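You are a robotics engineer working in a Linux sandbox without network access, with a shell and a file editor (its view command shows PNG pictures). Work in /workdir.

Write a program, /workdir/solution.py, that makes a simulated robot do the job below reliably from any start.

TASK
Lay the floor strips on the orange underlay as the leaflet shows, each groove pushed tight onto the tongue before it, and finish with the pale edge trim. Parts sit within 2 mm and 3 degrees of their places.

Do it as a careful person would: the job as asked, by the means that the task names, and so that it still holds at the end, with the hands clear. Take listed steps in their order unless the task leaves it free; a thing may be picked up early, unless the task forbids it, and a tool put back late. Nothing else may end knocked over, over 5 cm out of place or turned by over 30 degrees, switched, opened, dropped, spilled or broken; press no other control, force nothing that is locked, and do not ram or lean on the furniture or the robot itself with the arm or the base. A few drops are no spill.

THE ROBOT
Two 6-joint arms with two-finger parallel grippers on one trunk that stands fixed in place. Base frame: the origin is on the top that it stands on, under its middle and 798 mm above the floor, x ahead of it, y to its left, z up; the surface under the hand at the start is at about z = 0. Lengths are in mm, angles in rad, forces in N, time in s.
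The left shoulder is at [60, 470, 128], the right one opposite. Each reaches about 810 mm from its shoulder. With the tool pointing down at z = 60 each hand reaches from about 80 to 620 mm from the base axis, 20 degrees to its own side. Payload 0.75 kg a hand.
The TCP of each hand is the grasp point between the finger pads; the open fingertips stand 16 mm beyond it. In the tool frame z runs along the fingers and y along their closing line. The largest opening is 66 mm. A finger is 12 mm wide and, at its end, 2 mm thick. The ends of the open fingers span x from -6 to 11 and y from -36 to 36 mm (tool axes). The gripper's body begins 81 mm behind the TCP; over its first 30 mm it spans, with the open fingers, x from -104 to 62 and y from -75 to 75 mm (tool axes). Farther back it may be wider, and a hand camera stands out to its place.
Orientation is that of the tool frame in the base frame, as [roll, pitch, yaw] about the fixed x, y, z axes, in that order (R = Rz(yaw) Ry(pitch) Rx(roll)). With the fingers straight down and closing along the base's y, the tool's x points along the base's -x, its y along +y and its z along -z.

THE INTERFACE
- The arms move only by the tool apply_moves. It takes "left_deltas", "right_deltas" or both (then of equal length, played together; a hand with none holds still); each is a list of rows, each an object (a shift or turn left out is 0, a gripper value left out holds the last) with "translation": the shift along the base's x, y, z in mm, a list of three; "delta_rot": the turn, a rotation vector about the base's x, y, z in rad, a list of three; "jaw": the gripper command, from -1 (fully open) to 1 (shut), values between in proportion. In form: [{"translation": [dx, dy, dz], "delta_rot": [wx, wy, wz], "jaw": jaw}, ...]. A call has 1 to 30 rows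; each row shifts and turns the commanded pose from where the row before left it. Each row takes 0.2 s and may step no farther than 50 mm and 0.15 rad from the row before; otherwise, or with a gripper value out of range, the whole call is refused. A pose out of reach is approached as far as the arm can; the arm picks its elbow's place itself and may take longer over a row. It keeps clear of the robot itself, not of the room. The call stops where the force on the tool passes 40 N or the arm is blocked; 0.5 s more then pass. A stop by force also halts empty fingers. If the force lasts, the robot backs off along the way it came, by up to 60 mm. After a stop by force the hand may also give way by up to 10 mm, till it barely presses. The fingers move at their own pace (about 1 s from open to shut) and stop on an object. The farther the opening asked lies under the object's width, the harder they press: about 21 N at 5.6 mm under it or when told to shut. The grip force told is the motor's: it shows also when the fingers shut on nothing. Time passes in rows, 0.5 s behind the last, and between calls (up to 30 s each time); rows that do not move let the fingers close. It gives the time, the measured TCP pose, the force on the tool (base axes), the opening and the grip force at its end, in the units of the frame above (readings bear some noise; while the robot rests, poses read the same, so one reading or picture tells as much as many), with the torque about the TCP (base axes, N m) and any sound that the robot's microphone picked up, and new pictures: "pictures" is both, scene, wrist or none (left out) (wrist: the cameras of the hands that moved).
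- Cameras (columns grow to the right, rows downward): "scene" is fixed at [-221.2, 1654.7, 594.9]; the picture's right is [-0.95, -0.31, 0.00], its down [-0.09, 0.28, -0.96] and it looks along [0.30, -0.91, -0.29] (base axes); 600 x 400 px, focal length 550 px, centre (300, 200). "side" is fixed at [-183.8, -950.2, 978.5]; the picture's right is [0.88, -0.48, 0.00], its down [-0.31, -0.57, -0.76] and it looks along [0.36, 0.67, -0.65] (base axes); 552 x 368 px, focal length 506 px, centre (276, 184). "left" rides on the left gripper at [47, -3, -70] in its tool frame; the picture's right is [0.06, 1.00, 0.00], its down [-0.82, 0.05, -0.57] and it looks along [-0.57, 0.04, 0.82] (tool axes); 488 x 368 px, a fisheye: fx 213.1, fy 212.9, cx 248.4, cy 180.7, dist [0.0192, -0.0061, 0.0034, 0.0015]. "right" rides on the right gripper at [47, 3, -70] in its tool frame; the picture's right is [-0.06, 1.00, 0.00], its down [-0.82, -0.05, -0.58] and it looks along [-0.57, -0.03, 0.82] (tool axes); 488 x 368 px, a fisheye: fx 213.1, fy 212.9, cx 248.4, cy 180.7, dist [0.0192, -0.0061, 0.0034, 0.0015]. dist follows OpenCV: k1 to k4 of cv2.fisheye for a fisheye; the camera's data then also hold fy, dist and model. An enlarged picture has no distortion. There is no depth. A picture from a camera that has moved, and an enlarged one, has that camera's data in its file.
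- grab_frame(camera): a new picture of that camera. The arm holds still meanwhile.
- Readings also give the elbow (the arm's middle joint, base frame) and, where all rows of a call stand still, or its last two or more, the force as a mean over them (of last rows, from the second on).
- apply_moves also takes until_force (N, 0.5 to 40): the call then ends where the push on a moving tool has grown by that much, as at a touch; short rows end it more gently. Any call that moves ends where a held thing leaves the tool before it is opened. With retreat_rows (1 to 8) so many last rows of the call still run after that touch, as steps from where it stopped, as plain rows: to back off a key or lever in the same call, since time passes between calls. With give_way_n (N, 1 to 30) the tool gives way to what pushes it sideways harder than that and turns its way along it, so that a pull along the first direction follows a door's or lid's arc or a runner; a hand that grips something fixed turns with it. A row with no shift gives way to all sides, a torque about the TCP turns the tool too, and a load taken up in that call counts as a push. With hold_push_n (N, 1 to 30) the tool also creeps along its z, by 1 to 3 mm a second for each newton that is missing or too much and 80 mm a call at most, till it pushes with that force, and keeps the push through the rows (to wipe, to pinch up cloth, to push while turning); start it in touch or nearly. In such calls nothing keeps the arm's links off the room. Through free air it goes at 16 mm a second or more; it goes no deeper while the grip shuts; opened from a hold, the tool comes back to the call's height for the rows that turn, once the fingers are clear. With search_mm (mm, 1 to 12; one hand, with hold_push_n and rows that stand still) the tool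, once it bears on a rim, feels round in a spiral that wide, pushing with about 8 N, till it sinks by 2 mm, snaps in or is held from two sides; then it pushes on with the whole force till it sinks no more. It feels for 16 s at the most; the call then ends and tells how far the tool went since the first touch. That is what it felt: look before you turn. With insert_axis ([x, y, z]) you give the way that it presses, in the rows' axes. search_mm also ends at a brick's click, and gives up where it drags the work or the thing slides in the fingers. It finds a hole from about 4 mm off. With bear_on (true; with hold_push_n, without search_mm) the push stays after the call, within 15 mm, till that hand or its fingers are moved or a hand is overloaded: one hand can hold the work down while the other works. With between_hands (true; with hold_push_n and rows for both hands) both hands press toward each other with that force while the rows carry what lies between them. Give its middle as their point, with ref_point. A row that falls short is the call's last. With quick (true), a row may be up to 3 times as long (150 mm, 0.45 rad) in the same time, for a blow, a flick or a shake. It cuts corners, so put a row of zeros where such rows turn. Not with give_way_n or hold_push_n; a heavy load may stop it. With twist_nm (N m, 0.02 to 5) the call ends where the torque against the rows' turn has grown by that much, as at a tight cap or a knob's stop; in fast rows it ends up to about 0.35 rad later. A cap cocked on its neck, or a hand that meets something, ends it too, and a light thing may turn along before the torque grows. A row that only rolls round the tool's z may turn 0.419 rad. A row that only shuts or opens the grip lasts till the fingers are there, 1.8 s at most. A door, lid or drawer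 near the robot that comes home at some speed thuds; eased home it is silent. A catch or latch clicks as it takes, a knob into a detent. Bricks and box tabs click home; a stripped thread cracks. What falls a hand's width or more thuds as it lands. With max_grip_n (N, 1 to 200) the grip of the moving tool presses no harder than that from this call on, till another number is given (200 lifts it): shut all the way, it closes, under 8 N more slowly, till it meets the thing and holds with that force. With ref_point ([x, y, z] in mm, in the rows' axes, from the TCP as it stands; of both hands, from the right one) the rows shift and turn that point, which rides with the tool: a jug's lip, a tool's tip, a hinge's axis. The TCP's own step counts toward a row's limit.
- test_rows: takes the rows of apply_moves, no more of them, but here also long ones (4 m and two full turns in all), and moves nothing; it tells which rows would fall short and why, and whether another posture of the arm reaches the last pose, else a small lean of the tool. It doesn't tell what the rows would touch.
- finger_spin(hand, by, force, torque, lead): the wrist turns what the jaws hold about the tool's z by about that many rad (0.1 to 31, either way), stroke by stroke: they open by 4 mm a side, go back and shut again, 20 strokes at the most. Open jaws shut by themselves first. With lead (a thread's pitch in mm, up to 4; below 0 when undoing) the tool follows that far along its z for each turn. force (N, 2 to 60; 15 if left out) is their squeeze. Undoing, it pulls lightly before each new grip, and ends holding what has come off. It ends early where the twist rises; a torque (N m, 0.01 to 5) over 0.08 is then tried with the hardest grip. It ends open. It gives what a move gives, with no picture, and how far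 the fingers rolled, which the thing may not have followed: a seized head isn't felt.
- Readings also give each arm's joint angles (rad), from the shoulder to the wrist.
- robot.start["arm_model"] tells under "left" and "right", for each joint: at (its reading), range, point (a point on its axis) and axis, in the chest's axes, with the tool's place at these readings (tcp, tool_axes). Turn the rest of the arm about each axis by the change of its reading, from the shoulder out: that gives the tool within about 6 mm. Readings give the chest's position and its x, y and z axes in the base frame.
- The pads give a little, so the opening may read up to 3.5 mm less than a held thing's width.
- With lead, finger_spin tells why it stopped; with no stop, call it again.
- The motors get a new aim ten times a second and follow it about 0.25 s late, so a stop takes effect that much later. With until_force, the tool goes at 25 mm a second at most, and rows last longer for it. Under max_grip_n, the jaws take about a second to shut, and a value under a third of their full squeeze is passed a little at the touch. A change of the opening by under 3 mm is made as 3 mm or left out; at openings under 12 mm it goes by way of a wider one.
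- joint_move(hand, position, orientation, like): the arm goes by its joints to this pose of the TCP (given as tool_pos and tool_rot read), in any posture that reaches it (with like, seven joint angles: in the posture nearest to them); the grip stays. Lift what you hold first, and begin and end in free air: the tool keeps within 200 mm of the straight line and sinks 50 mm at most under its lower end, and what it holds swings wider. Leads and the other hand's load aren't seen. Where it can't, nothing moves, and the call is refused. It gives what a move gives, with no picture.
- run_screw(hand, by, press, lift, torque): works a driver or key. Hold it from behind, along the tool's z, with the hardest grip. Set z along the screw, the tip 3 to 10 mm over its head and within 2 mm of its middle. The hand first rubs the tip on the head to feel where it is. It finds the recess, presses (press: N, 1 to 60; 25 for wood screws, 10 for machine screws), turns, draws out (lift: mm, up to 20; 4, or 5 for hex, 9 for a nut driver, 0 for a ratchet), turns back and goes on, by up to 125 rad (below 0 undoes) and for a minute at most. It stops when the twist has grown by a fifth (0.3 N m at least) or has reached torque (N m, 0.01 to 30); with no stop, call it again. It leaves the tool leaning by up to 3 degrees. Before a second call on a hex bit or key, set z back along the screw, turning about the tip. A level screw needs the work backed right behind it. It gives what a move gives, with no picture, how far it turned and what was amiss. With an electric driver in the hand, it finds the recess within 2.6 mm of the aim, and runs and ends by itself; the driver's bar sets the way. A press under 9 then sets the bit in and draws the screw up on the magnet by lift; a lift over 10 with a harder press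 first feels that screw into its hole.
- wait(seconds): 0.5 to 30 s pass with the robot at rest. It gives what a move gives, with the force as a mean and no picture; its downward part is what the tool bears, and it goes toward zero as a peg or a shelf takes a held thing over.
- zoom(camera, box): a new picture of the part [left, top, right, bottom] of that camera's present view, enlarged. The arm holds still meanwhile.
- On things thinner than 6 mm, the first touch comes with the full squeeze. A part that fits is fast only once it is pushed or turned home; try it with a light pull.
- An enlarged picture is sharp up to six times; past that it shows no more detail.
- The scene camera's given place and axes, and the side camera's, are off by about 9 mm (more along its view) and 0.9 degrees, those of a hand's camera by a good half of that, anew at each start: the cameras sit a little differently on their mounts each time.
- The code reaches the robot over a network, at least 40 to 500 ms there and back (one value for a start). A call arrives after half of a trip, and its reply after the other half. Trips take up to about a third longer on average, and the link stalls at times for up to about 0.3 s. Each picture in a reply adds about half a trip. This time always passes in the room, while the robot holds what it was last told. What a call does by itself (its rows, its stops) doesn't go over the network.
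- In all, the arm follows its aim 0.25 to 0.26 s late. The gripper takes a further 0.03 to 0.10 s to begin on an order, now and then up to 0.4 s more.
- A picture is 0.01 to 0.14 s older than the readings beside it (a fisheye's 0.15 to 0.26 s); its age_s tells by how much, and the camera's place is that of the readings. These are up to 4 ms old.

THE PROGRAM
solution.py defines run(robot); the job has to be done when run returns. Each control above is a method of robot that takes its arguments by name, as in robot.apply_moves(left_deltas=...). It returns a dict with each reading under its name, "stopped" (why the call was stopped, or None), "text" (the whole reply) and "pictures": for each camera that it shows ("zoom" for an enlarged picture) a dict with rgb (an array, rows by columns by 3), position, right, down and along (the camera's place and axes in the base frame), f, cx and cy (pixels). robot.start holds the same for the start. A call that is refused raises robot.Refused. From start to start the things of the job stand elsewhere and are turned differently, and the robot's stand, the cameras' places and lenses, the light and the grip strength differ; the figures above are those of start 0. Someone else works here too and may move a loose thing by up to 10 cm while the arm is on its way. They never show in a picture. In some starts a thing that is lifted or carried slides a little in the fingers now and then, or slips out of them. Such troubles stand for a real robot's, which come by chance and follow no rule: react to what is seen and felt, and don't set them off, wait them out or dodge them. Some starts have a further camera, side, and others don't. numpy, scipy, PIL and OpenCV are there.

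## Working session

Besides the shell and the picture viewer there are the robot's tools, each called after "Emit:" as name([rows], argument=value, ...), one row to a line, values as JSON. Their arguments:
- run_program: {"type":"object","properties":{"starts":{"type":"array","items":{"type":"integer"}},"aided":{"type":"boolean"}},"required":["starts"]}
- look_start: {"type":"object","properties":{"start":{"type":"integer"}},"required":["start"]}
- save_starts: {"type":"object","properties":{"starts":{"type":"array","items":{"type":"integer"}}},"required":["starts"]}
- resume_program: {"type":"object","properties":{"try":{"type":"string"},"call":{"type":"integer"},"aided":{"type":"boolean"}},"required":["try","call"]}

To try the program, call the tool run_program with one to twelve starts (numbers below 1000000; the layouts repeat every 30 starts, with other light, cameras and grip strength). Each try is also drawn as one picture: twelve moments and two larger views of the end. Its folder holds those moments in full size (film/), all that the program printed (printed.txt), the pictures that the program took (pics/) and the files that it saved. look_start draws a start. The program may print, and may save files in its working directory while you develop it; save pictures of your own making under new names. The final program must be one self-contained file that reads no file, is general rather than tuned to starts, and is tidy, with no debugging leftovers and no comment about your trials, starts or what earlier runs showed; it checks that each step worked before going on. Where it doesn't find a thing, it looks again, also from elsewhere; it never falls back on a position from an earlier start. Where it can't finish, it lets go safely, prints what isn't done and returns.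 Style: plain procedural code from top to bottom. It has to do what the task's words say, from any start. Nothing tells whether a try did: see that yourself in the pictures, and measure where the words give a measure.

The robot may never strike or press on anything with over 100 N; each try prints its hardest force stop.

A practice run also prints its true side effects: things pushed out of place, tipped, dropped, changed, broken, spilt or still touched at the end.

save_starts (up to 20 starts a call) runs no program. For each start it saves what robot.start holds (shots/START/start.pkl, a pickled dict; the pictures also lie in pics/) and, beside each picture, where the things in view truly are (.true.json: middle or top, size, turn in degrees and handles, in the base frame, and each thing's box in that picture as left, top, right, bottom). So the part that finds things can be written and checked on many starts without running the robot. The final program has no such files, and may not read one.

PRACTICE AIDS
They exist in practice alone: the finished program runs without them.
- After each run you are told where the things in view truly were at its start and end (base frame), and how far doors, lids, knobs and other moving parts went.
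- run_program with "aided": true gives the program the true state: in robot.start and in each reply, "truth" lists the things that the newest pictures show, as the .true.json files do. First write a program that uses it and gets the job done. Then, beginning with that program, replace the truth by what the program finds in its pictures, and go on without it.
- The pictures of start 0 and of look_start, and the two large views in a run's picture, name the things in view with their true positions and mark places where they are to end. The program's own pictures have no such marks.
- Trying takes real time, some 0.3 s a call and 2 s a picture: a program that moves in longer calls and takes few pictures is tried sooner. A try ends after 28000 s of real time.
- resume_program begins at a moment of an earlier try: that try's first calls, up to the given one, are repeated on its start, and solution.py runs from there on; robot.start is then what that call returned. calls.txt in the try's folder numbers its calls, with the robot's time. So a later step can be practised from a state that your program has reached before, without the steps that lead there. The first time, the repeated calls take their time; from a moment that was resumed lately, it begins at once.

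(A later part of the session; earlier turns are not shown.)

```bash
cd /workdir && cat src/d_bay.py src/e_part.py
```

```text
# ---------------------------------------------------------------- the bay

ORANGE, BRIGHT = (1.2, -1.5, 0.0), (0.58, 0.58, 0.58)


def bay_sites(view, bay, front):
    """The edges of the bay that a view can show while the underlay is bare up to y = front, and the colour that falls off at each."""
    eye = carry(np.linalg.inv(bay), view["camera"][:3, 3])
    front = front - 4 - THICK * max(eye[1] - front, 0) / max(eye[2] - THICK, 20)
    inner, outer = edge((-135, -BAY_Y, 0), (135, -BAY_Y, 0), (0, -1, 0), 10), []
    for column in range(-2, 3):
        x = column * SLOT_PITCH
        for near, far in SLOTS[column % 2]:
            for side in (-1, 1):
                inner += edge((x + side * SLOT_HALF, near + 5, 0), (x + side * SLOT_HALF, far - 5, 0), (-side, 0, 0), 14)
            inner += edge((x - 1, near, 0), (x + 1, near, 0), (0, 1, 0), 2) + edge((x - 1, far, 0), (x + 1, far, 0), (0, -1, 0), 2)
    for side in (-1, 1):
        z = RAIL_Z if side * eye[0] > RAIL_X else 0
        inner += edge((side * RAIL_X, -128, z), (side * RAIL_X, 80, z), (side, 0, 0), 10)
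        if side * eye[0] < BAY_X:
            outer += edge((side * BAY_X, -128, RAIL_Z), (side * BAY_X, 90, RAIL_Z), (side, 0, 0), 10)
    if eye[1] < BAY_Y:
        outer += edge((-150, BAY_Y, WALL_Z), (150, BAY_Y, WALL_Z), (0, 1, 0), 10)
    inner = [site for site in inner if site[1] < front]
    return np.array(inner + outer), np.array([ORANGE] * len(inner) + [BRIGHT] * len(outer))


def fit_bay(view, bay, front, reaches, freedom):
    """Moves the bay from a guess till its edges lie on those of a view; freedom is how far each of its six ways may be off.

    Gives the pose, the share of the edges in view that were found, and their number.
    """
    sites, falling = bay_sites(view, bay, front)
    pose, each, stiffness = bay, np.arange(len(sites)), 1 / np.square(freedom)
    for reach in reaches:
        step, colours, usable, slopes = look_across(view, pose, sites, reach, 41)
        strength = -np.einsum("nmc,nc->nm", np.gradient(colours, axis=1), falling) / (colours.mean((1, 2))[:, None] + 12) / step
        peaks, seen = crests(strength, usable), usable[:, 18:23].all(1)
        best = np.clip((peaks * np.exp(-np.linspace(-1.2, 1.2, 41) ** 2)).argmax(1), 1, 39)
        before, top, after = (strength[each, best + k] for k in (-1, 0, 1))
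        offset = (best - 20 + np.clip(0.5 * (before - after) / np.minimum(before - 2 * top + after, -1e-9), -0.5, 0.5)) * step[:, 0]
        trust = np.clip(peaks[each, best] / 0.03 - 0.3, 0, 1) * seen
        room = np.maximum(0.3 * reach * np.linalg.norm(slopes[:, :3], axis=1), 0.5)
        change = np.zeros(6)
        for _ in range(4):
            weight = trust / (1 + ((slopes @ change - offset) / room) ** 2) ** 2 / room ** 2
            change = np.linalg.solve(slopes.T @ (slopes * weight[:, None]) + np.diag(stiffness),
                                     slopes.T @ (weight * offset) - stiffness * difference(bay, pose))
        pose = pose @ nudge(change)
    found = ((trust > 0.2) & (np.abs(slopes @ change - offset) < 1.5 * room)).sum()
    return pose, found / max(seen.sum(), 30), found


def ground_grid(middle, half, z, step):
    """The points of a level square; its rows run along y and its columns along x."""
    x, y = np.meshgrid(*(np.arange(-half, half + step / 2, step) + m for m in middle[:2]))
    return np.stack([x, y, np.full(x.shape, float(z))], -1)


def orangeness(view, points):
    """How orange the view is at the points, and which of them it shows."""
    pixels = project(view, points)
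    red, green, _ = np.moveaxis(sample(view["image"], pixels), -1, 0) + 8
    return (red - green) / (red + green), sample(view["clear"], pixels) > 0


def is_orange(points, front):
    """Which points of the bay's frame lie on bare underlay."""
    x, y = points[..., 0], points[..., 1]
    bare = (np.abs(x) < RAIL_X) & (y > -BAY_Y) & (y < front)
    for column in range(-2, 3):
        for near, far in SLOTS[column % 2]:
            bare &= (np.abs(x - column * SLOT_PITCH) > SLOT_HALF) | (y < near) | (y > far)
    return bare


def detail(values, known, step):
    """Keeps the changes over about a centimetre in a map with gaps."""
    known = known.astype(np.float32)
    fine, coarse = (cv2.GaussianBlur(values.astype(np.float32) * known, (0, 0), size / step)
                    / (cv2.GaussianBlur(known, (0, 0), size / step) + 1e-3) for size in (3.0, 16.0))
    return (fine - coarse) * known


def bay_likeness(view, bay, front):
    """How well the orange in a view agrees with the bare underlay of a bay at this pose, from -1 to 1."""
    grid = ground_grid((0, 0), BAY_X, 0, 2.0)[12:-12]
    orange, known = orangeness(view, carry(bay, grid))
    seen, expected = detail(orange, known, 2.0), detail(is_orange(grid, front), known, 2.0)
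    return (seen * expected).sum() / (np.linalg.norm(seen) * np.linalg.norm(expected) + 1e-9)


def search_bay(view, middle, front):
    """Finds the bay anywhere in a view by the pattern of its bare underlay.  Gives what fit_bay gives."""
    step, half = 3.0, 180.0
    grid = ground_grid(middle, 360.0, UNDERLAY_Z, step)
    seen = detail(*orangeness(view, grid), step)
    guesses = []
    for angle in np.arange(0, 2 * np.pi, np.radians(4)):
        points = carry(turn(z=-angle), ground_grid((0, 0), half, 0, step))
        known = (np.abs(points[..., 0]) < BAY_X) & (np.abs(points[..., 1]) < BAY_Y + 12)
        score = cv2.matchTemplate(seen, detail(is_orange(points, front), known, step), cv2.TM_CCORR)
        for row, column in np.argwhere(score == ndimage.maximum_filter(score, 9)):
            guesses.append((score[row, column], shift(*grid[row + int(half / step), column + int(half / step)]) @ turn(z=angle)))
    tried = []
    for _, guess in sorted(guesses, key=lambda entry: -entry[0])[:150]:
        if len(tried) < 12 and all(np.linalg.norm(difference(other, guess) * [1, 1, 1, 100, 100, 100]) > 18 for other in tried):
            tried.append(guess)
    best = best_bay(view, tried, front)[0]
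    return best_bay(view, [best @ way @ shift(y=y) for way in (np.eye(4), shift(y=front - BAY_Y) @ turn(z=np.pi))
                           for y in (0, -10, 10, -22, 22)], front)


def best_bay(view, guesses, front):
    """Fits the bay from each rough guess and keeps the likeliest fit."""
    fits = [fit_bay(view, guess, front, (12, 9, 6, 4, 3, 2), (25, 25, 15, 0.08, 0.08, 0.1)) for guess in guesses]
    return max(fits, key=lambda result: bay_likeness(view, result[0], front) * result[2] ** 0.25)


def calibrate(arms, sightings, touches, bay):
    """Finds the joint offsets and camera mounts with which all sightings show the bay at one place; gives that place.

    Touches are a hand with the joint angles at which its fingertips met the underlay.
    """
    corners = box((-100, 100), (-100, 100), (0,))
    spread = np.tile(np.r_[[0.03] * 6, [3.5] * 3, [0.008] * 3], 2)

    def misses(values):
        place = level(bay, UNDERLAY_Z) @ nudge([*values[24:26], 0, 0, 0, values[26]])
        errors = dict(zip(HANDS, (values[:24] * spread).reshape(2, 12)))
        seen = [forward(view["hand"], view["q"] + errors[view["hand"]][:6]) @ nudge(errors[view["hand"]][6:]) @ view["mount"]
                @ np.linalg.inv(view["camera"]) @ pose for view, pose in sightings]
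        tips = [carry(forward(hand, q + errors[hand][:6]), (0, 0, FINGER_TIP))[2] - UNDERLAY_Z for hand, q in touches]
        return np.r_[np.ravel([carry(pose, corners) - carry(place, corners) for pose in seen]), np.repeat(tips, 3), values[:24]]

    values = least_squares(misses, np.zeros(27), loss="soft_l1", f_scale=1.5, ftol=1e-4, x_scale="jac").x
    for hand, errors in zip(HANDS, (values[:24] * spread).reshape(2, 12)):
        arms[hand]["offsets"], arms[hand]["mount_error"] = errors[:6], nudge(errors[6:])
    return level(bay, UNDERLAY_Z) @ nudge([*values[24:26], 0, 0, 0, values[26]])


# ---------------------------------------------------------------- the parts

LYING = (3, 3, 5, 0.025, 0.04, 0.03)    # how far the pose of a part may be off a rough sighting
LEANING = (3, 3, 5, 0.08, 0.06, 0.03)   # if the part may lean
KNOWN = (2, 2.5, 2.5, 0.02, 0.02, 0.025)    # and off a close sighting


def part_box(kind, margin=0.0):
    half = LENGTH[kind] / 2 + margin
    return box((-half, half), (-WIDTH[kind] / 2 - TONGUE[kind] - margin, WIDTH[kind] / 2 + margin), (-THICK, 0))


def part_sites(view, kind, pose):
    """The edges of a part that a view can tell apart, and for each site the side of the top face that it is on, or -1."""
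    eye = carry(np.linalg.inv(pose), view["camera"][:3, 3])
    half = np.array([LENGTH[kind], WIDTH[kind], 0]) / 2
    sites, sides = [], []
    for side, outward in enumerate(np.array([(1, 0, 0), (-1, 0, 0), (0, 1, 0), (0, -1, 0)], float)):
        along = np.abs(outward[[1, 0, 2]]) * (half - 3)
        slant = (eye @ outward - half @ np.abs(outward)) / max(eye[2], 20)
        tongue = [(TONGUE[kind], 5.3), (TONGUE[kind], 10)] if outward[1] < 0 and TONGUE[kind] else []
        shown = -np.inf
        for out, down in [(0, 0), *tongue, (0, THICK)]:
            if out + down * slant > shown + 2:
                shown, middle = out + down * slant, outward * (half + out) - (0, 0, down)
                sites += edge(middle - along, middle + along, outward, 5 if outward[0] else 8)
                sides += [-1 if down else side] * (len(sites) - len(sides))
    return np.array(sites), np.array(sides)


def fit_part(view, kind, guess, freedom):
    """Finds a part near a guess with a crowd of poses that gathers where the most edges are met.

    Freedom is how far each of its six ways is likely to be off.  Gives a part with its pose, the merit of that pose
    beside others, a score from 0 to 1 for how well the view shows its whole outline, the points of that outline
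    that lie on edges, and whether they are enough to pin the part down.
    """
    chance, pose = np.random.default_rng(0), guess
    for spread, blurs in ((freedom, np.geomspace(1.6, 0.6, 10)), (np.minimum(freedom, (1.5, 1, 1, 0.03, 0.02, 0.015)), np.geomspace(0.7, 0.4, 6))):
        sites, sides = part_sites(view, kind, pose)
        reach, each, offset = 2.5 * max(spread[:2]) + 4, np.arange(len(sites)), difference(guess, pose)
        step, colours, usable, slopes = look_across(view, pose, sites, reach, 101)
        worth = crests(np.linalg.norm(np.gradient(tinted(colours), axis=1), axis=2) / step - 0.015, usable)
        worth /= worth + 0.03
        crowd = chance.standard_t(4, (3000, 6)) * spread
        for blur in 50 * blurs / reach:
            near = np.max([np.roll(worth, k, 1) * np.exp(-0.5 * (k / blur) ** 2) for k in range(-int(3 * blur), int(3 * blur) + 1)], 0)
            near = np.where(usable, near, 0.25)
            near[:, [0, -1]] = 0
            met = near[each, np.clip(crowd @ (slopes / step).T + 50.5, 0, 100).astype(int)]
            merit = (met - 0.25).sum(1) - 1.5 * np.log1p(np.square((crowd + offset) / freedom) / 2).sum(1)
            best = np.argsort(-merit)[:150]
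            scatter = chance.multivariate_normal(np.zeros(6), np.cov(crowd[best].T), 1200) * chance.choice([0.15, 0.4, 1], (1200, 1))
            crowd = np.r_[crowd[best], np.repeat(crowd[best], 8, 0) + scatter]
        pose = pose @ nudge(crowd[0])
    seen = [usable[:, 48:53].all(1) & (sides == side) for side in range(4)]
    shares = np.array([met[best[0], side].mean() if side.sum() >= 3 else 0.4 for side in seen])
    return {"kind": kind, "pose": pose, "merit": merit[best[0]], "score": (shares.min() + shares.mean()) / 2,
            "outline": carry(pose, sites[(sides >= 0) & (met[best[0]] > 0.5), :3]),
            "pinned": bool(shares[2:].min() > 0.45 and shares[:2].max() >= 0.4), "sided": False, "flipped": False, "fallen": False}


def fit_either_way(view, kind, guess, freedom):
    """Fits a part with its groove on either side; the likelier one comes first."""
    return sorted((fit_part(view, kind, guess @ turn(z=way), freedom) for way in (0, np.pi)), key=lambda part: -part["merit"])


def ridges(plan, known):
    """How plainly a map shows an edge that runs along its rows near each point, from 0 to 1."""
    fall = cv2.blur(np.gradient(plan, axis=0), (7, 1))
    strength = np.sqrt(cv2.transform(fall * fall, np.ones((1, 3))))
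    worth = np.maximum(strength - 0.03, 0) * (strength == cv2.dilate(strength, np.ones((3, 1))))
    worth /= worth + 0.03
    return np.where(known, np.maximum(cv2.dilate(worth, np.ones((3, 1))), 0.8 * cv2.dilate(worth, np.ones((5, 1)))), np.float32(0.5))


def outlines(view, middle, half, z):
    """Looks for plain, warm-coloured rectangles of the parts' sizes about the height z.  Gives them as parts, the plainest first."""
    step = 1.6
    grid = ground_grid((0, 0), half, 0, step)
    pixels, centre = project(view, grid + (*middle[:2], z)), [(len(grid) - 1) / 2] * 2
    whole = np.dstack([tinted(sample(view["image"], pixels)), cv2.erode(sample(view["clear"], pixels), np.ones((3, 3)))])
    found = []
    for angle in range(0, 180, 3):
        turned = cv2.warpAffine(whole, cv2.getRotationMatrix2D(centre, angle, 1), grid.shape[:2])
        plan, known = turned[..., :3], turned[..., 3] > 0.99
        lengthwise, crosswise = ridges(plan, known), ridges(plan.swapaxes(0, 1), known.T).T
        plain = np.where(known, plan[..., 0] - plan[..., 2] > 0.2, np.float32(0.6)) - (lengthwise + crosswise) / 2
        for kind in LENGTH:
            x, y = round(LENGTH[kind] / 2 / step), round(WIDTH[kind] / 2 / step)
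            sides, ends = cv2.blur(lengthwise, (2 * x - 5, 1)), cv2.blur(crosswise, (1, 2 * y - 5))
            four = [np.roll(sides, y, 0), np.roll(sides, -y, 0), np.roll(ends, x, 1), np.roll(ends, -x, 1)]
            split = cv2.dilate(cv2.blur(crosswise * known, (1, 2 * y - 7)), np.ones((1, 2 * x - 13)))
            score = (np.min(four, 0) + np.mean(four, 0)) / 2 + cv2.blur(plain, (2 * x - 9, 2 * y - 9)) - 1 - 0.4 * split
            for row, column in np.argwhere((score > 0.22) & (score == cv2.dilate(score, np.ones((9, 9))))):
                pose = shift(*middle[:2], z) @ turn(z=np.radians(angle)) @ shift(*grid[row, column])
                found.append({"kind": kind, "pose": pose, "score": float(score[row, column])})
    found = [part for kind in LENGTH for part in best_apart([part for part in found if part["kind"] == kind])]
    return sorted(found, key=lambda part: -part["score"])[:40]


def overlap(part, other):
    """Whether two parts would lie partly over the same ground."""
    core = np.linspace((10 - LENGTH[part["kind"]] / 2, 0, 0), (LENGTH[part["kind"]] / 2 - 10, 0, 0), 12)
    x, y, _ = np.abs(carry(np.linalg.inv(other["pose"]) @ part["pose"], core)).T
    return ((x < LENGTH[other["kind"]] / 2) & (y < WIDTH[other["kind"]] / 2 + 6)).any()


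def best_apart(parts):
    """Of parts that overlap, keeps the one with the best score."""
    kept = []
    for part in sorted(parts, key=lambda part: -part["score"]):
        if not any(overlap(part, other) for other in kept):
            kept.append(part)
    return kept


def hue(view, part):
    """How much redder than green, and how much greener than blue, the upper face of a part looks."""
    pixels = project(view, carry(part["pose"], ground_grid((0, 0), 9, 0, 3) * (LENGTH[part["kind"]] / 30, 1, 1)))
    shown = sample(view["clear"], pixels) > 0
    return -np.diff(np.median(np.log(sample(view["image"], pixels)[shown] + 12), axis=0)) if shown.any() else np.zeros(2)


def is_wood(arm, colour):
    """Whether a hue is that of wood, rather than of the underlay, red paint or grey board."""
    return colour[1] > max(0.35 * colour[0], 0.05) and colour[0] < arm["wood"][0] + 0.13


def is_pale(arm, colour):
    """Whether a hue is that of a strip's bare underside, rather than of its top."""
    return colour[0] < arm["wood"][0] - 0.06 and np.arctan2(*colour) < np.arctan2(*arm["wood"]) - 0.15


def is_steep(part):
    return part["pose"][2, 2] < 0.72


def flank_shade(view, pose, side):
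    """How much darker the middle of a flank of the trim is than its foot; the groove makes it so.  None if it isn't in view."""
    x, z = np.meshgrid(np.arange(-30, 30.0), np.arange(4, -19, -0.5))
    pixels = project(view, carry(pose, np.stack([x, np.full(x.shape, side * WIDTH["trim"] / 2), z], -1)))
    shown = sample(view["clear"], pixels).all(0)
    if shown.sum() < 15:
        return None
    shade = np.median(np.log(sample(view["image"], pixels).mean(2) + 12)[:, shown], 1)
    top = np.diff(shade[:17]).argmin() + 1
    return shade[top + 22:top + 27].mean() - shade[top + 12:top + 19].mean()


def seam_width(view, pose, x):
    """The width of the dark line, over 20 mm about x, along the x axis of a pose.  None if it isn't in view."""
    along, across = np.meshgrid(np.arange(x - 10, x + 10, 0.5), np.arange(-9, 9, 0.25))
    pixels = project(view, carry(pose, np.stack([along, across, 0 * along], -1)))
    if not sample(view["clear"], pixels).all():
        return None
    shade = sample(view["picture"]["rgb"].astype(np.float32), pixels).mean((1, 2)) + 5
    return 0.25 * np.convolve(1 - shade / ndimage.grey_closing(shade, 25), np.ones(17)).max()


# ---------------------------------------------------------------- parts that have tumbled

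MAP_HALF, MAP_STEP = 270.0, 1.35


def cells(points, middle):
    """Where points lie in a map of the ground round middle, as column + row * 1j."""
    x, y = np.moveaxis(np.clip(points[..., :2] - middle + MAP_HALF, 0, 2 * MAP_HALF) / MAP_STEP + 0.5, -1, 0)
    return x + 1j * y


def edge_maps(view, middle, fixed):
    """Maps of the edges in a view, cast onto the ground, in three degrees of blur and for 16 directions.

    Edges that pass through the fixed points count less.
    """
    pixels = project(view, ground_grid(middle, MAP_HALF, 0, MAP_STEP))
    down, across = np.gradient(tinted(sample(view["image"], pixels)), axis=(0, 1))
    tensor = ndimage.gaussian_filter(((across + 1j * down) ** 2).sum(2), 1)
    strength = np.sqrt(np.abs(tensor))
    worth = np.maximum(strength - 0.02, 0) * (strength > 1.1 * ndimage.gaussian_filter(strength, 1.5))
    known = cv2.erode(sample(view["clear"], pixels), np.ones((5, 5)))
    new = np.isinf(cKDTree(project(view, fixed)).query(pixels, distance_upper_bound=2.0)[0])
    worth = worth / (worth + 0.025) * known * np.where(new, 1, 0.35)
    ways = [np.float32(worth * np.exp(-5 - 5 * np.cos(np.angle(tensor) - angle))) for angle in np.arange(16) * np.pi / 8]
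    near = [[cv2.GaussianBlur(cv2.dilate(way, np.ones((size, size))), (0, 0), size / 2.5) for way in ways] for size in (5, 3, 2)]
    return np.array([[(way - 0.12 - 0.6 * cv2.GaussianBlur(way, (0, 0), 9)) * known for way in blurred] for blurred in near])


def height_map(obstacles, middle):
    """How high the board and the obstacles on it stand, with the rims of the obstacles left out."""
    heights = np.full(ground_grid(middle, MAP_HALF, 0, MAP_STEP).shape[:2], BOARD_Z, np.float32)
    for top in sorted((carry(pose, corners[1::2]) for pose, corners in obstacles), key=lambda top: top[:, 2].min()):
        spots = cells(top, middle)
        cv2.fillConvexPoly(heights, cv2.convexHull(np.c_[spots.real, spots.imag].astype(np.int32)), top[:, 2].min())
    return cv2.erode(heights, np.ones((7, 7)))


def sunk(heights, middle, half, centres, axes):
    """How deep each of many boxes reaches under a map of heights."""
    points = centres[:, None] + (box((-1, 0, 1), (-1, 0, 1), (-1, 1)) * half) @ axes.swapaxes(1, 2)
    spots = cells(points, middle)
    return (heights[spots.imag.astype(int), spots.real.astype(int)] - points[..., 2]).max(1)


def support(eye, maps, middle, half, centres, axes):
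    """How well the edges that each of many boxes shows to an eye are met in its maps."""
    corners = centres[:, None] + (CORNERS * half) @ axes.swapaxes(1, 2)
    shown = ((eye - centres)[:, None] @ axes * CORNERS[EDGES].mean(1) > half + 12).any(2)
    spots = cells(eye + (corners - eye) * eye[2] / (eye[2] - corners[..., 2:]), middle).astype(np.complex64)
    start, run = spots[:, EDGES[:, 0]], spots[:, EDGES[:, 1]] - spots[:, EDGES[:, 0]]
    way = np.rint(np.angle(run) * 16 / np.pi).astype(int) % 16
    met = [maps[way, spot.imag.astype(int), spot.real.astype(int)] for spot in (start + share * run for share in (0.08, 0.29, 0.5, 0.71, 0.92))]
    return (np.mean(met, 0) * np.sqrt(np.abs(run)) * shown).sum(1)


def tumbled_parts(views, kind, middle, spread, obstacles, fixed):
    """Finds parts that lie in any way on the obstacles round a point, with boxes that climb toward the edges in several views.

    Gives them with their upper face as the top, the plainest first.
    """
    chance, count = np.random.default_rng(len(views)), 200000
    half, heights = np.array([LENGTH[kind], WIDTH[kind], THICK]) / 2, height_map(obstacles, middle)
    seen = [(view["camera"][:3, 3], edge_maps(view, middle, fixed)) for view in views]

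    def merits(blur):
        met = np.mean([support(eye, maps[blur], middle, half, centres, axes) for eye, maps in seen], 0)
        return met - np.maximum(sunk(heights, middle, half, centres, axes) - 3, 0)

    angles = np.c_[chance.standard_t(2, (count, 2)) * (0.4, 12 / half[0]), chance.uniform(0, np.pi, count)]
    centres, axes = np.c_[chance.normal(middle, spread, (count, 2)), np.zeros(count)], Rotation.from_euler("xyz", angles).as_matrix()
    centres[:, 2] = sunk(heights, middle, half, centres, axes) + 3 * chance.standard_t(2, count).clip(-1, 8)
    merit = merits(0)
    for stage, count in enumerate(np.geomspace(4000, 100, 24).astype(int)):
        order = np.argsort(-merit)[:3 * count]
        kinds = np.c_[centres[order] / 5, 3 * np.abs(axes[order, 2, 1:])].round()
        best = np.repeat(order[np.sort(np.unique(kinds, axis=0, return_index=True)[1])[:count]], 12)
        steps = chance.standard_t(3, (len(best), 6)) * (5, 2, 4, 0.15, 5 / half[0], 2 / half[0]) * chance.choice([0.15, 0.4, 1], (len(best), 1))
        steps[::12] = 0
        centres = centres[best] + np.einsum("nij,nj->ni", axes[best], steps[:, :3])
        axes = axes[best] @ Rotation.from_rotvec(steps[:, 3:]).as_matrix()
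        merit = merits(stage // 8)
        best = merit.reshape(-1, 12).argmax(1) + np.arange(0, len(best), 12)
        centres, axes, merit = centres[best], axes[best], merit[best]
    poses = [shift(*centre) @ turn(*Rotation.from_matrix(way).as_rotvec()) for centre, way in zip(centres, axes)]
    return best_apart([{"kind": kind, "pose": pose @ turn(x=np.pi * (pose[2, 2] < 0)) @ shift(z=THICK / 2), "score": score / 20}
                       for pose, score in zip(poses, merit)])
```

```bash
cd /workdir && cat src/f_plan.py src/g_look.py
```

```text
# ---------------------------------------------------------------- planning

def places():
    """Where the parts belong, in the bay's frame and in the order of laying."""
    found, y = [], STARTER_Y
    for number, row in enumerate(ROWS):
        x = -LENGTH["trim"] / 2
        for index, kind in enumerate(row):
            found.append({"kind": kind, "pose": shift(x + LENGTH[kind] / 2, y - WIDTH[kind] / 2, THICK), "row": number + 1,
                          "first": index == 0, "last": index == len(row) - 1, "front": y - TONGUE["long"]})
            x += LENGTH[kind]
        y -= WIDTH[row[0]]
    return found


def bodies(job, but=None):
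    """What stands in the work area, as poses with the corners of a box."""
    found = [(job["bay"], box(x, y, (-UNDERLAY_Z, z))) for x, y, z in (
        ((-BAY_X, BAY_X), (-BAY_Y, BAY_Y), 0), ((-BAY_X, BAY_X), (WALL_Y, BAY_Y), WALL_Z),
        ((-RAIL_X, RAIL_X), (STARTER_Y - TONGUE["long"], WALL_Y), THICK),
        ((-BAY_X, -RAIL_X), (-BAY_Y, BAY_Y), RAIL_Z), ((RAIL_X, BAY_X), (-BAY_Y, BAY_Y), RAIL_Z))]
    found += [(job["bay"] @ place["pose"], part_box(place["kind"])) for place in job["laid"]]
    return found + [(part["pose"], part_box(part["kind"])) for part in job["loose"] if part is not but]


def hand_points(width):
    """Points on the fingers and the gripper's body, in the tool's frame."""
    points = [(x, side * y, FINGER_TIP - height) for height in (2, 8, 14, 22, 32, 44, 56, 75) for side in (-1, 1)
              for x in (-6 - 0.3 * height, 6 + 0.15 * height) for y in (width / 2, width / 2 + 4 + np.tan(TAPER) * height)]
    return np.array(points + [(x, y, -81) for x in (-104, -50, 0, 62) for y in (-75, -25, 25, 75)] + [(70, 0, -58)], float)


def crowding(points, obstacles):
    """How deep points reach into obstacles and past the ends of the work area, in all."""
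    depth = max((points[:, 0] - 0.5 * points[:, 2]).max() - WORK_X[1], 0) / 4 + max(WORK_X[0] - points[:, 0].min(), 0) / 4
    for pose, corners in obstacles:
        local = (points - pose[:3, 3]) @ pose[:3, :3]
        depth += max(np.minimum(local - corners[0], corners[-1] - local).min(1).max(), 0)
    return depth


def strain(hand, pose, width, obstacles):
    """The cost of working at a pose and of coming down on it; infinite if the arm can't."""
    if not (reachable(hand, pose) and reachable(hand, shift(z=25) @ pose)):
        return np.inf
    stretch = max(np.linalg.norm(wrist_reach(hand, pose)) - 540, 0) / 30
    return stretch ** 2 + crowding(carry(pose, hand_points(width)), obstacles)


def open_width(kind):
    return WIDTH[kind] + TONGUE[kind] + 12


def fingertips(way, lean):
    """The pose of the TCP when the lower corner of the fingertips is level with the origin."""
    return shift(z=4 * abs(np.sin(lean))) @ turn(z=way) @ turn(y=lean) @ DOWN @ shift(z=-FINGER_TIP)


def grips(kind):
    """The ways to hold a part by its long sides, as a cost and the pose of the TCP in the part's frame."""
    return [(20 * lean ** 2 + abs(x) / 12, shift(x, -TONGUE[kind] / 2, 1 - THICK) @ fingertips(way, lean))
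            for x in {"short": (0, -12, 12), "long": (0, -30, 30), "trim": (0, -45, 45)}[kind]
            for way in (0, np.pi) for lean in (0, -0.15, 0.15, -0.3, 0.3, -0.43, -0.55)]


def best_push(job, hand, place, x):
    """The cost and, in the part's frame, the pose in which shut fingers touch its front, x from its middle."""
    kind, obstacles = place["kind"], bodies(job)
    options = []
    for roll in (0, 0.2, 0.4, -0.2):
        touch = shift(x, -WIDTH[kind] / 2 - TONGUE[kind] - 2 - 7 * np.tan(TAPER - roll), (4.0 if TONGUE[kind] else 6.0) - THICK) @ turn(x=roll)
        for pose, lean in [(touch @ fingertips(way, lean), lean) for way in (0, np.pi) for lean in (0, -0.15, 0.15, -0.3, 0.3, -0.45)]:
            effort = sum(strain(hand, job["bay"] @ place["pose"] @ shift(y=y) @ pose, 0, obstacles) for y in (-SET_BACK - 8, 6)) / 2
            options.append((effort + 10 * lean ** 2 + 10 * roll ** 2 + (roll < 0), pose))
    return min(options, key=lambda option: option[0])


def pusher(job, hand, place, x):
    """The cost, hand and pose for pushing a part home that this hand has laid."""
    options = [(cost + 8 * (other != hand), other, pose) for other in HANDS for cost, pose in [best_push(job, other, place, x)]]
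    return min(options, key=lambda option: option[0])


def entry(place):
    """The pose, in the bay's frame, in which a part is lowered beside the rail or its neighbour.

    The last part of a row is tipped, so that its far end clears the other rail.
    """
    half = LENGTH[place["kind"]] / 2
    near = 2.5 if place["first"] else 5.0
    far = RAIL_Z + 3.5 if place["last"] else near
    return place["pose"] @ shift(6, -SET_BACK, (near + far) / 2) @ turn(y=(near - far) / (2 * half))


def laying_costs(job, hand, place):
    """For each grip, the cost of laying a part with it and pushing it home."""
    push, obstacles = pusher(job, hand, place, 0)[0], bodies(job)
    poses = entry(place), place["pose"] @ shift(-8, -SET_BACK)
    return np.array([push + cost + sum(strain(hand, job["bay"] @ pose @ grip, open_width(place["kind"]) - 5, obstacles) for pose in poses) / 2
                     for cost, grip in grips(place["kind"])])


def holding_costs(hand, kind, pose, obstacles):
    """For each grip, the cost of taking a part up from a pose or putting it down there."""
    return np.array([strain(hand, pose @ grip, open_width(kind), obstacles) for _, grip in grips(kind)])


def awkwardness(job, part):
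    """The cost of the easiest way to take a part up."""
    return min(holding_costs(hand, part["kind"], part["pose"], bodies(job, part)).min() for hand in HANDS)


def swept(kind, margin):
    """Points just above the ground along both long sides of a lying part, in its frame."""
    corners = part_box(kind, margin)
    return np.concatenate([np.linspace(corners[k], corners[k + 4], 40) for k in (0, 2)]) + (0, 0, 1)


def plan_drag(job, part):
    """Chooses the hand, the pose in which it presses on a part's uppermost face, and the way to draw the part; or None."""
    kind, pose, obstacles = part["kind"], part["pose"], bodies(job, part)
    if is_steep(part):
        ways = [side * 40 * pose[:3, 2] * (1, 1, 0) / np.linalg.norm(pose[:2, 2]) for side in (1, -1)]
        costs = [-200 * pose[2, 2], 0]
    else:
        ways = [30 * np.array([np.cos(angle), np.sin(angle), 0]) for angle in heading(pose) + np.arange(8) * np.pi / 4]
        costs = [min(min(holding_costs(hand, kind, shift(*way) @ pose, obstacles).min() for hand in HANDS), 60) for way in ways]
    bumps = [sum(crowding(carry(pose, swept(kind, 0)) + share * way + (0, 0, 3), obstacles) for share in (0.4, 0.7, 1.2)) for way in ways]
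    way, axis = ways[np.add(costs, bumps).argmin()], np.abs(pose[2, :3]).argmax()
    top = carry(pose, (0, 0, -THICK / 2)) + pose[:3, axis] * np.sign(pose[2, axis]) * (LENGTH[kind], WIDTH[kind], THICK)[axis] / 2
    touches = [(hand, shift(*top) @ fingertips(heading(pose) + k * np.pi / 2, lean), lean)
               for hand in HANDS for k in range(4) for lean in (0, -0.25, 0.25, -0.5)]
    costs = [sum(strain(hand, shift(*share * way) @ touch, 0, obstacles) for share in (0, 1)) + 20 * lean ** 2 for hand, touch, lean in touches]
    return (*touches[np.argmin(costs)][:2], way) if np.isfinite(min(costs)) else None


def resting_places(job, part, place):
    """Poses in the bay's frame where a part can lie for a while: on the bare underlay or on the finished rows."""
    kind, obstacles = part["kind"], bodies(job, part)
    found = []
    for x in (-80, -40, 0, 40, 80):
        for y in (-90, -60, -30, 0, 30, 60):
            for angle in np.arange(4) * np.pi / 2:
                on_rows = y - 28 > place["front"]
                pose = shift(x, y, THICK * (1 + on_rows)) @ turn(z=angle)
                if crowding(carry(job["bay"] @ pose, swept(kind, 8)), obstacles) == 0:
                    found.append(pose)
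    return found


def plan(job, part, place):
    """Chooses how to bring a part toward its place: (hand, grip, resting place or None if it is laid at once), or None.

    A part that lies upside down is taken off its middle, to leave room for the other hand.
    """
    kind, obstacles = part["kind"], bodies(job, part)
    others = dict(job, loose=[other for other in job["loose"] if other is not part])
    taking = {hand: holding_costs(hand, kind, part["pose"], obstacles) for hand in HANDS}
    laying = {hand: laying_costs(others, hand, place) for hand in HANDS}
    options = [(taking[hand] + laying[hand], hand, None) for hand in HANDS]
    awkward = np.array([cost for cost, _ in grips(kind)])
    if part["flipped"]:
        central = np.array([abs(carry(grip, (0, 0, FINGER_TIP))[0]) < 5 for _, grip in grips(kind)])
        options = [(taking[hand] + awkward + 1000 * central, hand, None) for hand in HANDS]
    elif min(costs.min() for costs, _, _ in options) > 12:
        for spot in resting_places(job, part, place):
            resting = {hand: holding_costs(hand, kind, job["bay"] @ spot, obstacles) for hand in HANDS}
            onward = min((resting[hand] + laying[hand]).min() for hand in HANDS)
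            options += [(taking[hand] + awkward + resting[hand] + onward + 10, hand, spot) for hand in HANDS]
    costs, hand, spot = min(options, key=lambda option: option[0].min())
    return (hand, grips(kind)[costs.argmin()][1], spot) if np.isfinite(costs.min()) else None


def viewpoints(hand, target, distance, yaws, back):
    """Poses, with their costs, in which the fingers point down at a target, drawn back toward the camera."""
    toward = (shoulder(hand) - target)[:2] / np.linalg.norm((shoulder(hand) - target)[:2])
    slants = [toward * slant for slant in np.arange(-0.3, 0.8, 0.05)] + [(slant, 0) for slant in (0.1, 0.2, 0.3, 0.45)]
    options = [(np.hypot(x, y), shift(*target) @ turn(-y, x) @ turn(z=yaw) @ DOWN @ shift(back, 0, -distance)) for x, y in slants for yaw in yaws]
    return [(20 * slant + crowding(carry(pose, hand_points(66)), []), pose) for slant, pose in options if reachable(hand, pose)]


def nearer_hand(pose):
    return "left" if pose[1, 3] > 0 else "right"


# ---------------------------------------------------------------- looking round

def look(job, hand):
    picture = job["robot"].grab_frame(camera=hand)["pictures"][hand]
    return make_view(job["arms"][hand], picture, read_pose(job["reply"], hand), opening(job, hand))


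def look_at(job, hands, target, distance, yaws, back=0.0):
    """Takes a picture of a point from about that distance with one of the hands, or None if none gets there."""
    options = [(cost + 3 * job["arms"][hand]["parked"], hand, pose) for hand in hands
               for cost, pose in viewpoints(hand, np.array(target, float), distance, yaws, back)]
    for _, hand, pose in sorted(options, key=lambda option: option[0])[:2]:
        if travel(job, hand, pose, 66):
            return look(job, hand)
    return None


def enlarge(job, view, points):
    """An enlarged picture of the part of a view in which the points lie."""
    hand, pixels, size = view["hand"], project(view, points), view["picture"]["rgb"].shape[1::-1]
    low = np.clip(pixels.min(0), 0, np.subtract(size, 40))
    frame = np.r_[low, np.clip(pixels.max(0), low + 40, size)].round().astype(int).tolist()
    picture = job["robot"].zoom(camera=hand, box=frame)["pictures"]["zoom"]
    return make_view(job["arms"][hand], picture, read_pose(job["reply"], hand), opening(job, hand))


def find_bay(job, hand, front, near):
    """Looks for the bay from above, from several places if need be.  Gives the view and the pose that it shows, or None."""
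    for x, y, yaw in ((0, 0, 0), (60, 60, 0.8), (-50, 0, -0.8), (40, -70, 1.6), (0, 120, -1.6)):
        view = look_at(job, [hand], (near[0] + x, near[1] + y * SIDE[hand], UNDERLAY_Z), 210, [yaw * SIDE[hand]])
        if view:
            pose, share, _ = search_bay(view, near, front)
            if share > 0.6 and bay_likeness(view, pose, front) > 0.55:
                return view, pose
    return None


def touch_underlay(job, hand):
    """Feels for the underlay with the shut fingers.  Gives a list with the hand and its joint angles at the touch, or an empty one."""
    spots = [shift(*carry(job["bay"], (x, y, 0))) @ fingertips(0, 0) for x in (-SLOT_PITCH / 2, SLOT_PITCH / 2) for y in (-50, 20)]
    spot = min(spots, key=lambda spot: strain(hand, spot, 0, []) + np.linalg.norm(wrist_reach(hand, spot)) / 100)
    if travel(job, hand, shift(z=16) @ spot, 0) and shove(job, hand, BELOW, 8, 26, 5, 6):
        return [(hand, inverse(hand, read_pose(job["reply"], hand)))]
    return []


def measure_bay(job):
    """Looks at the empty bay in many postures of both arms, to learn its place and the errors of the arms' readings."""
    front, sightings, touches = places()[0]["front"], [], []
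    for hand in HANDS:
        found = find_bay(job, hand, front, (330, 0) if job["bay"] is None else job["bay"][:2, 3])
        if not found:
            return False
        sightings.append(found)
        job["bay"] = calibrate(job["arms"], sightings, touches, found[1])
        for x, y, distance, yaw in ((-20, 10, 100, 1.3), (50, 50, 90, 0.5), (-60, 30, 100, -0.5), (30, 40, 110, -1.6), (40, 50, 130, -2.6)):
            view = look_at(job, [hand], job["bay"][:3, 3] + (x, y * SIDE[hand], 0), distance, [yaw * SIDE[hand]])
            if view:
                pose, share, _ = best_bay(view, [job["bay"] @ shift(*way) for way in ((0, 0), (-10, 0), (10, 0), (0, 10), (0, -10))], front)
                if share > 0.6 and bay_likeness(view, pose, front) > 0.6:
                    sightings.append((view, pose))
                    job["bay"] = calibrate(job["arms"], sightings, touches, job["bay"])
        touches += touch_underlay(job, hand)
        job["bay"] = calibrate(job["arms"], sightings, touches, job["bay"])
    return True


def follow_bay(job, view, place):
    """Corrects the bay's pose by a view, also if the bay has been moved; tells whether the view shows it well enough."""
    view = dict(view, clear=view["clear"].copy())
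    for pose, corners in bodies(job)[5:]:
        hide(view, carry(pose, corners))
    pose, share, _ = fit_bay(view, job["bay"], place["front"], (5, 3, 2), (4, 4, 1, 0.006, 0.006, 0.02))
    if share < 0.5:
        pose, share, _ = search_bay(view, job["bay"][:2, 3], place["front"])
        if share < 0.65 or bay_likeness(view, pose, place["front"]) < 0.6:
            return False
    job["bay"] = level(pose, UNDERLAY_Z)
    return True


def in_bay(job, pose, margin=0.0):
    return bool((np.abs(difference(job["bay"], pose)[:2]) + margin < (BAY_X, BAY_Y)).all())


def apart(pose, other):
    return np.linalg.norm((pose - other)[:2, 3])


def fixed_edges(job):
    """Points along the edges of the bay and of the floor that is laid in it."""
    boxes = [corners for _, corners in bodies(job)[:5]] + [box((-RAIL_X, RAIL_X), (STARTER_Y, WALL_Y), (0, THICK))]
    for place in job["laid"]:
        x, y = LENGTH[place["kind"]] / 2, WIDTH[place["kind"]] / 2
        boxes += [carry(place["pose"], box((-x, x), (-y, y), (-THICK, 0))), carry(place["pose"], box((-x, x), (-y - 5, -y), (-10, -5)))]
    boxes += [box((column * SLOT_PITCH - SLOT_HALF, column * SLOT_PITCH + SLOT_HALF), ends, (0, 0))
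              for column in range(-2, 3) for ends in SLOTS[column % 2]]
    return carry(job["bay"], [site[:3] for corners in boxes for ends in corners[EDGES] for site in edge(*ends, (0, 0, 0), 2)])


def loose_ones(job, view, fits):
    """Of the parts fitted to a view, those that are of wood, lie on the ground and are more than edges of the bay and its floor."""
    fixed = cKDTree(project(view, fixed_edges(job)))

    def is_loose(part):
        new = (fixed.query(project(view, part["outline"]))[0] > 2.5).sum()
        floor = UNDERLAY_Z if in_bay(job, part["pose"], 20) else 0
        return new > 0.3 * (LENGTH[part["kind"]] / 4 + 14) and floor + 6 < part["pose"][2, 3] < UNDERLAY_Z + 60

    return [part for part in fits if part["pinned"] and is_wood(job["arms"][view["hand"]], hue(view, part)) and is_loose(part)]


def sighted_parts(job, view, middle, half, heights):
    """The loose parts that a view shows lying round a point, at about these heights."""
    rough = [part for z in heights for part in outlines(view, middle, half, z) if is_wood(job["arms"][view["hand"]], hue(view, part))]
    fits = [fit_either_way(view, part["kind"], part["pose"], LYING)[0] for part in rough]
    return loose_ones(job, view, [part for part in fits if part["score"] > 0.48])


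def note_parts(job, found):
    """Enters sighted parts in the list of loose ones, unless they were seen better before."""
    job["loose"] = best_apart(job["loose"] + found)


def forget(job, part):
    job["loose"] = [other for other in job["loose"] if other is not part]


def survey(job, hand):
    """Looks over one side of the work area, each time in another way, and lists its loose parts afresh."""
    rounds = job["arms"][hand]["surveys"]
    spots = [[(300, 350, 0), (400, 350, 0), (500, 350, 0)],
             [(330, 60, 1.6), (380, 200, 1.6), (400, 340, 1.6), (400, 480, 1.6)],
             [(220, 250, 0.6), (450, 130, -0.6), (520, 320, 0.6), (400, 520, -0.6), (250, 450, 0), (330, 30, 0)]][rounds % 3]
    job["arms"][hand]["surveys"] += 1
    found, hues = [], []
    for x, y, yaw in spots:
        target = np.array([x, y * SIDE[hand] + job["bay"][1, 3] / 2])
        view = look_at(job, [hand], (*target, BOARD_Z), 235, [yaw * -SIDE[hand]])
        if view:
            seen = sighted_parts(job, view, target, 300, HEIGHTS if rounds else HEIGHTS[:1])
            found += seen
            hues += [hue(view, part) for part in seen if part["kind"] != "trim" and part["score"] > 0.6]
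    if hues and not rounds:
        job["arms"][hand]["wood"] = np.median(hues, axis=0)
    job["loose"] = [part for part in job["loose"] if nearer_hand(part["pose"]) != hand]
    note_parts(job, found)


def tongue_side(job, view, part):
    """Turns a strip's frame so that its tongue is where an enlarged picture shows it; tells whether that is plain."""
    close = enlarge(job, view, carry(part["pose"], box((-42, 42), (-42, 42), (0,))))
    rough = fit_either_way(view, part["kind"], part["pose"], KNOWN)
    best, other = sorted((fit_part(close, part["kind"], fit["pose"], (1, 2.5, 3, 0.02, 0.02, 0.02)) for fit in rough), key=lambda fit: -fit["merit"])
    part["pose"] = best["pose"]
    return best["merit"] > other["merit"] + 2


def flank_view(job, part, side):
    """An enlarged picture of one flank of the trim, with the trim's pose in it, or None if no hand gets there."""
    above = level(part["pose"], max(part["pose"][2, 3] + 70, CLEAR_Z))
    poses = [above @ shift(x, side * y) @ turn(z=way) @ DOWN @ shift(-35) for y in (125, 90) for x in (0, -60, 60) for way in (0, np.pi, -side * np.pi / 2)]
    for hand in sorted(HANDS, key=lambda hand: hand != nearer_hand(part["pose"])):
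        for pose in poses:
            if strain(hand, pose, 66, []) < 3 and travel(job, hand, pose, 66):
                view = look(job, hand)
                pose = fit_part(view, "trim", part["pose"], KNOWN)["pose"]
                close = enlarge(job, view, carry(pose, box((-45, 45), (-25, 25), (-20, 5))))
                return close, fit_part(close, "trim", pose, (0.1, 1.5, 1.5, 0.005, 0.01, 0.01))["pose"]
    return None


def groove_side(job, part):
    """Turns the trim's frame so that its groove is where its flanks show it; tells whether that is plain."""
    shades = []
    for side in (1, -1):
        seen = flank_view(job, part, side)
        shade = flank_shade(*seen, side) if seen else None
        shades.append(0.07 if shade is None else shade)
    part["pose"] = part["pose"] @ turn(z=np.pi * (shades[1] > shades[0]))
    return abs(shades[0] - shades[1]) > 0.06 and max(shades) > 0.05


def nearest_match(job, part, found):
    """Of sighted parts, the one that is likeliest to be this part and is no other known one, or None."""
    same = [fit for fit in best_apart(found) if fit["kind"] == part["kind"] and apart(fit["pose"], part["pose"]) < 130
            and not any(other["kind"] == fit["kind"] and apart(fit["pose"], other["pose"]) < 16 for other in job["loose"])]
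    return min(same, key=lambda fit: apart(fit["pose"], part["pose"]) - 300 * fit["score"], default=None)


def trace_tumbled(job, part):
    """Looks from all round for a part that may lie in any way near its last place, and updates its pose; tells whether it was found."""
    middle, views = part["pose"][:2, 3], []
    for spread, yaws in ((45, (0, 1.6)), (70, (0.8, -0.8))):
        views += filter(None, [look_at(job, HANDS, carry(shift(*middle, 40) @ turn(z=yaw), (0, aside, 0)), 150, [yaw])
                               for yaw in yaws for aside in (-spread - 20, spread + 20)])
        found = tumbled_parts(views, part["kind"], middle, spread, bodies(job), fixed_edges(job)) if views else []
        fit = nearest_match(job, part, [fit for fit in found if fit["score"] > 0.47
                                        and any(is_wood(job["arms"][view["hand"]], hue(view, fit)) for view in views)])
        if fit:
            part["pose"] = fit["pose"]
            return True
    return False


def is_upside_down(job, view, part):
    """A strip tells by its pale underside.  The trim tells by its groove, which has changed sides since it fell."""
    if part["kind"] == "trim":
        return bool(part["pose"][:3, 0] @ job["trim_axis"] < 0)
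    return bool(is_pale(job["arms"][view["hand"]], hue(view, part)))


def examine(job, part):
    """Finds a part again and, unless it stands steeply, sees from close by where its groove and its top are; tells whether it could."""
    kind, misses, traced = part["kind"], 2 * part["fallen"], False
    part["fallen"] = False
    for aside in (0, 18, -18, 0, 18, -18, 0):
        forget(job, part)
        if misses == 2 and not traced and trace_tumbled(job, part):
            misses, traced = 0, True
            if is_steep(part):
                job["loose"].append(part)
                return True
        yaw = heading(part["pose"]) + 1.1 * misses
        distance = 170 if misses else 120 if kind == "trim" else 75
        view = look_at(job, HANDS, carry(part["pose"], (0, aside, 0)), distance, [yaw, yaw + np.pi], max(LENGTH[kind] - 130, 0) / 2)
        found = loose_ones(job, view, fit_either_way(view, kind, part["pose"], LEANING if traced else LYING)[:1]) if view else []
        if view and not (traced and found):
            found = [fit for fit in found if fit["score"] > 0.45]
            found += sighted_parts(job, view, part["pose"][:2, 3], 220, HEIGHTS if misses else [part["pose"][2, 3]])
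        fit, others = nearest_match(job, part, found), [fit for fit in found if fit["score"] > 0.65]
        if not fit:
            note_parts(job, others)
            misses += 1
            if misses > 3 or (misses == 1 and not traced and any(overlap(part, other) for other in others) and part["score"] < 1):
                return False
            continue
        centred, misses = apart(fit["pose"], part["pose"]) < 22 and overlap(fit, part) and not misses, 0
        part.update(fit, score=1.0)
        note_parts(job, [part] + others)
        if centred and (groove_side(job, part) if kind == "trim" else tongue_side(job, view, part)):
            part.update(sided=True, flipped=is_upside_down(job, view, part))
            return True
    return False


def widest_gap(job, place):
    """Looks along the seam behind a place from right above it.

    Gives the widest gap, how far from the middle of the place that is, and the last view; or None if it can't be seen.
    """
    half, yaw, gaps = LENGTH[place["kind"]] / 2, heading(job["bay"]), []
    seam = job["bay"] @ place["pose"] @ shift(y=WIDTH[place["kind"]] / 2)
    for middle in (0,) if half < 100 else (-70, 70):
        view = look_at(job, HANDS, carry(seam, (middle, -3, 0)), 75, [yaw, yaw + np.pi])
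        spots = middle + np.linspace(-1, 1, 7) * (min(half, 70) - 15)
        widths = [(seam_width(view, seam, x), x) for x in spots] if view else []
        if sum(width is not None for width, _ in widths) < len(spots) / 2:
            return None
        gaps += [(width, x) for width, x in widths if width is not None]
    return *max(gaps), view


def seam_gap(job, place, part):
    """Looks at a part in its row and updates its pose.  Gives the widest gap behind it and where that is, or None if it isn't there."""
    kind = place["kind"]
    for _ in range(2):
        seen = widest_gap(job, place)
        if not seen:
            continue
        gap, x, view = seen
        follow_bay(job, view, dict(place, front=place["front"] - WIDTH[kind]))
        home = job["bay"] @ place["pose"]
        fit = max((fit_part(view, kind, home @ shift(y=y), (1.5, 3, 1.5, 0.01, 0.01, 0.02)) for y in (0, -9, -SET_BACK)), key=lambda fit: fit["merit"])
        if fit["pinned"]:
            part["pose"], behind = fit["pose"], -difference(home, fit["pose"])[1]
            return (behind, 0.0) if behind > 4 else (gap, x)
    return None
```

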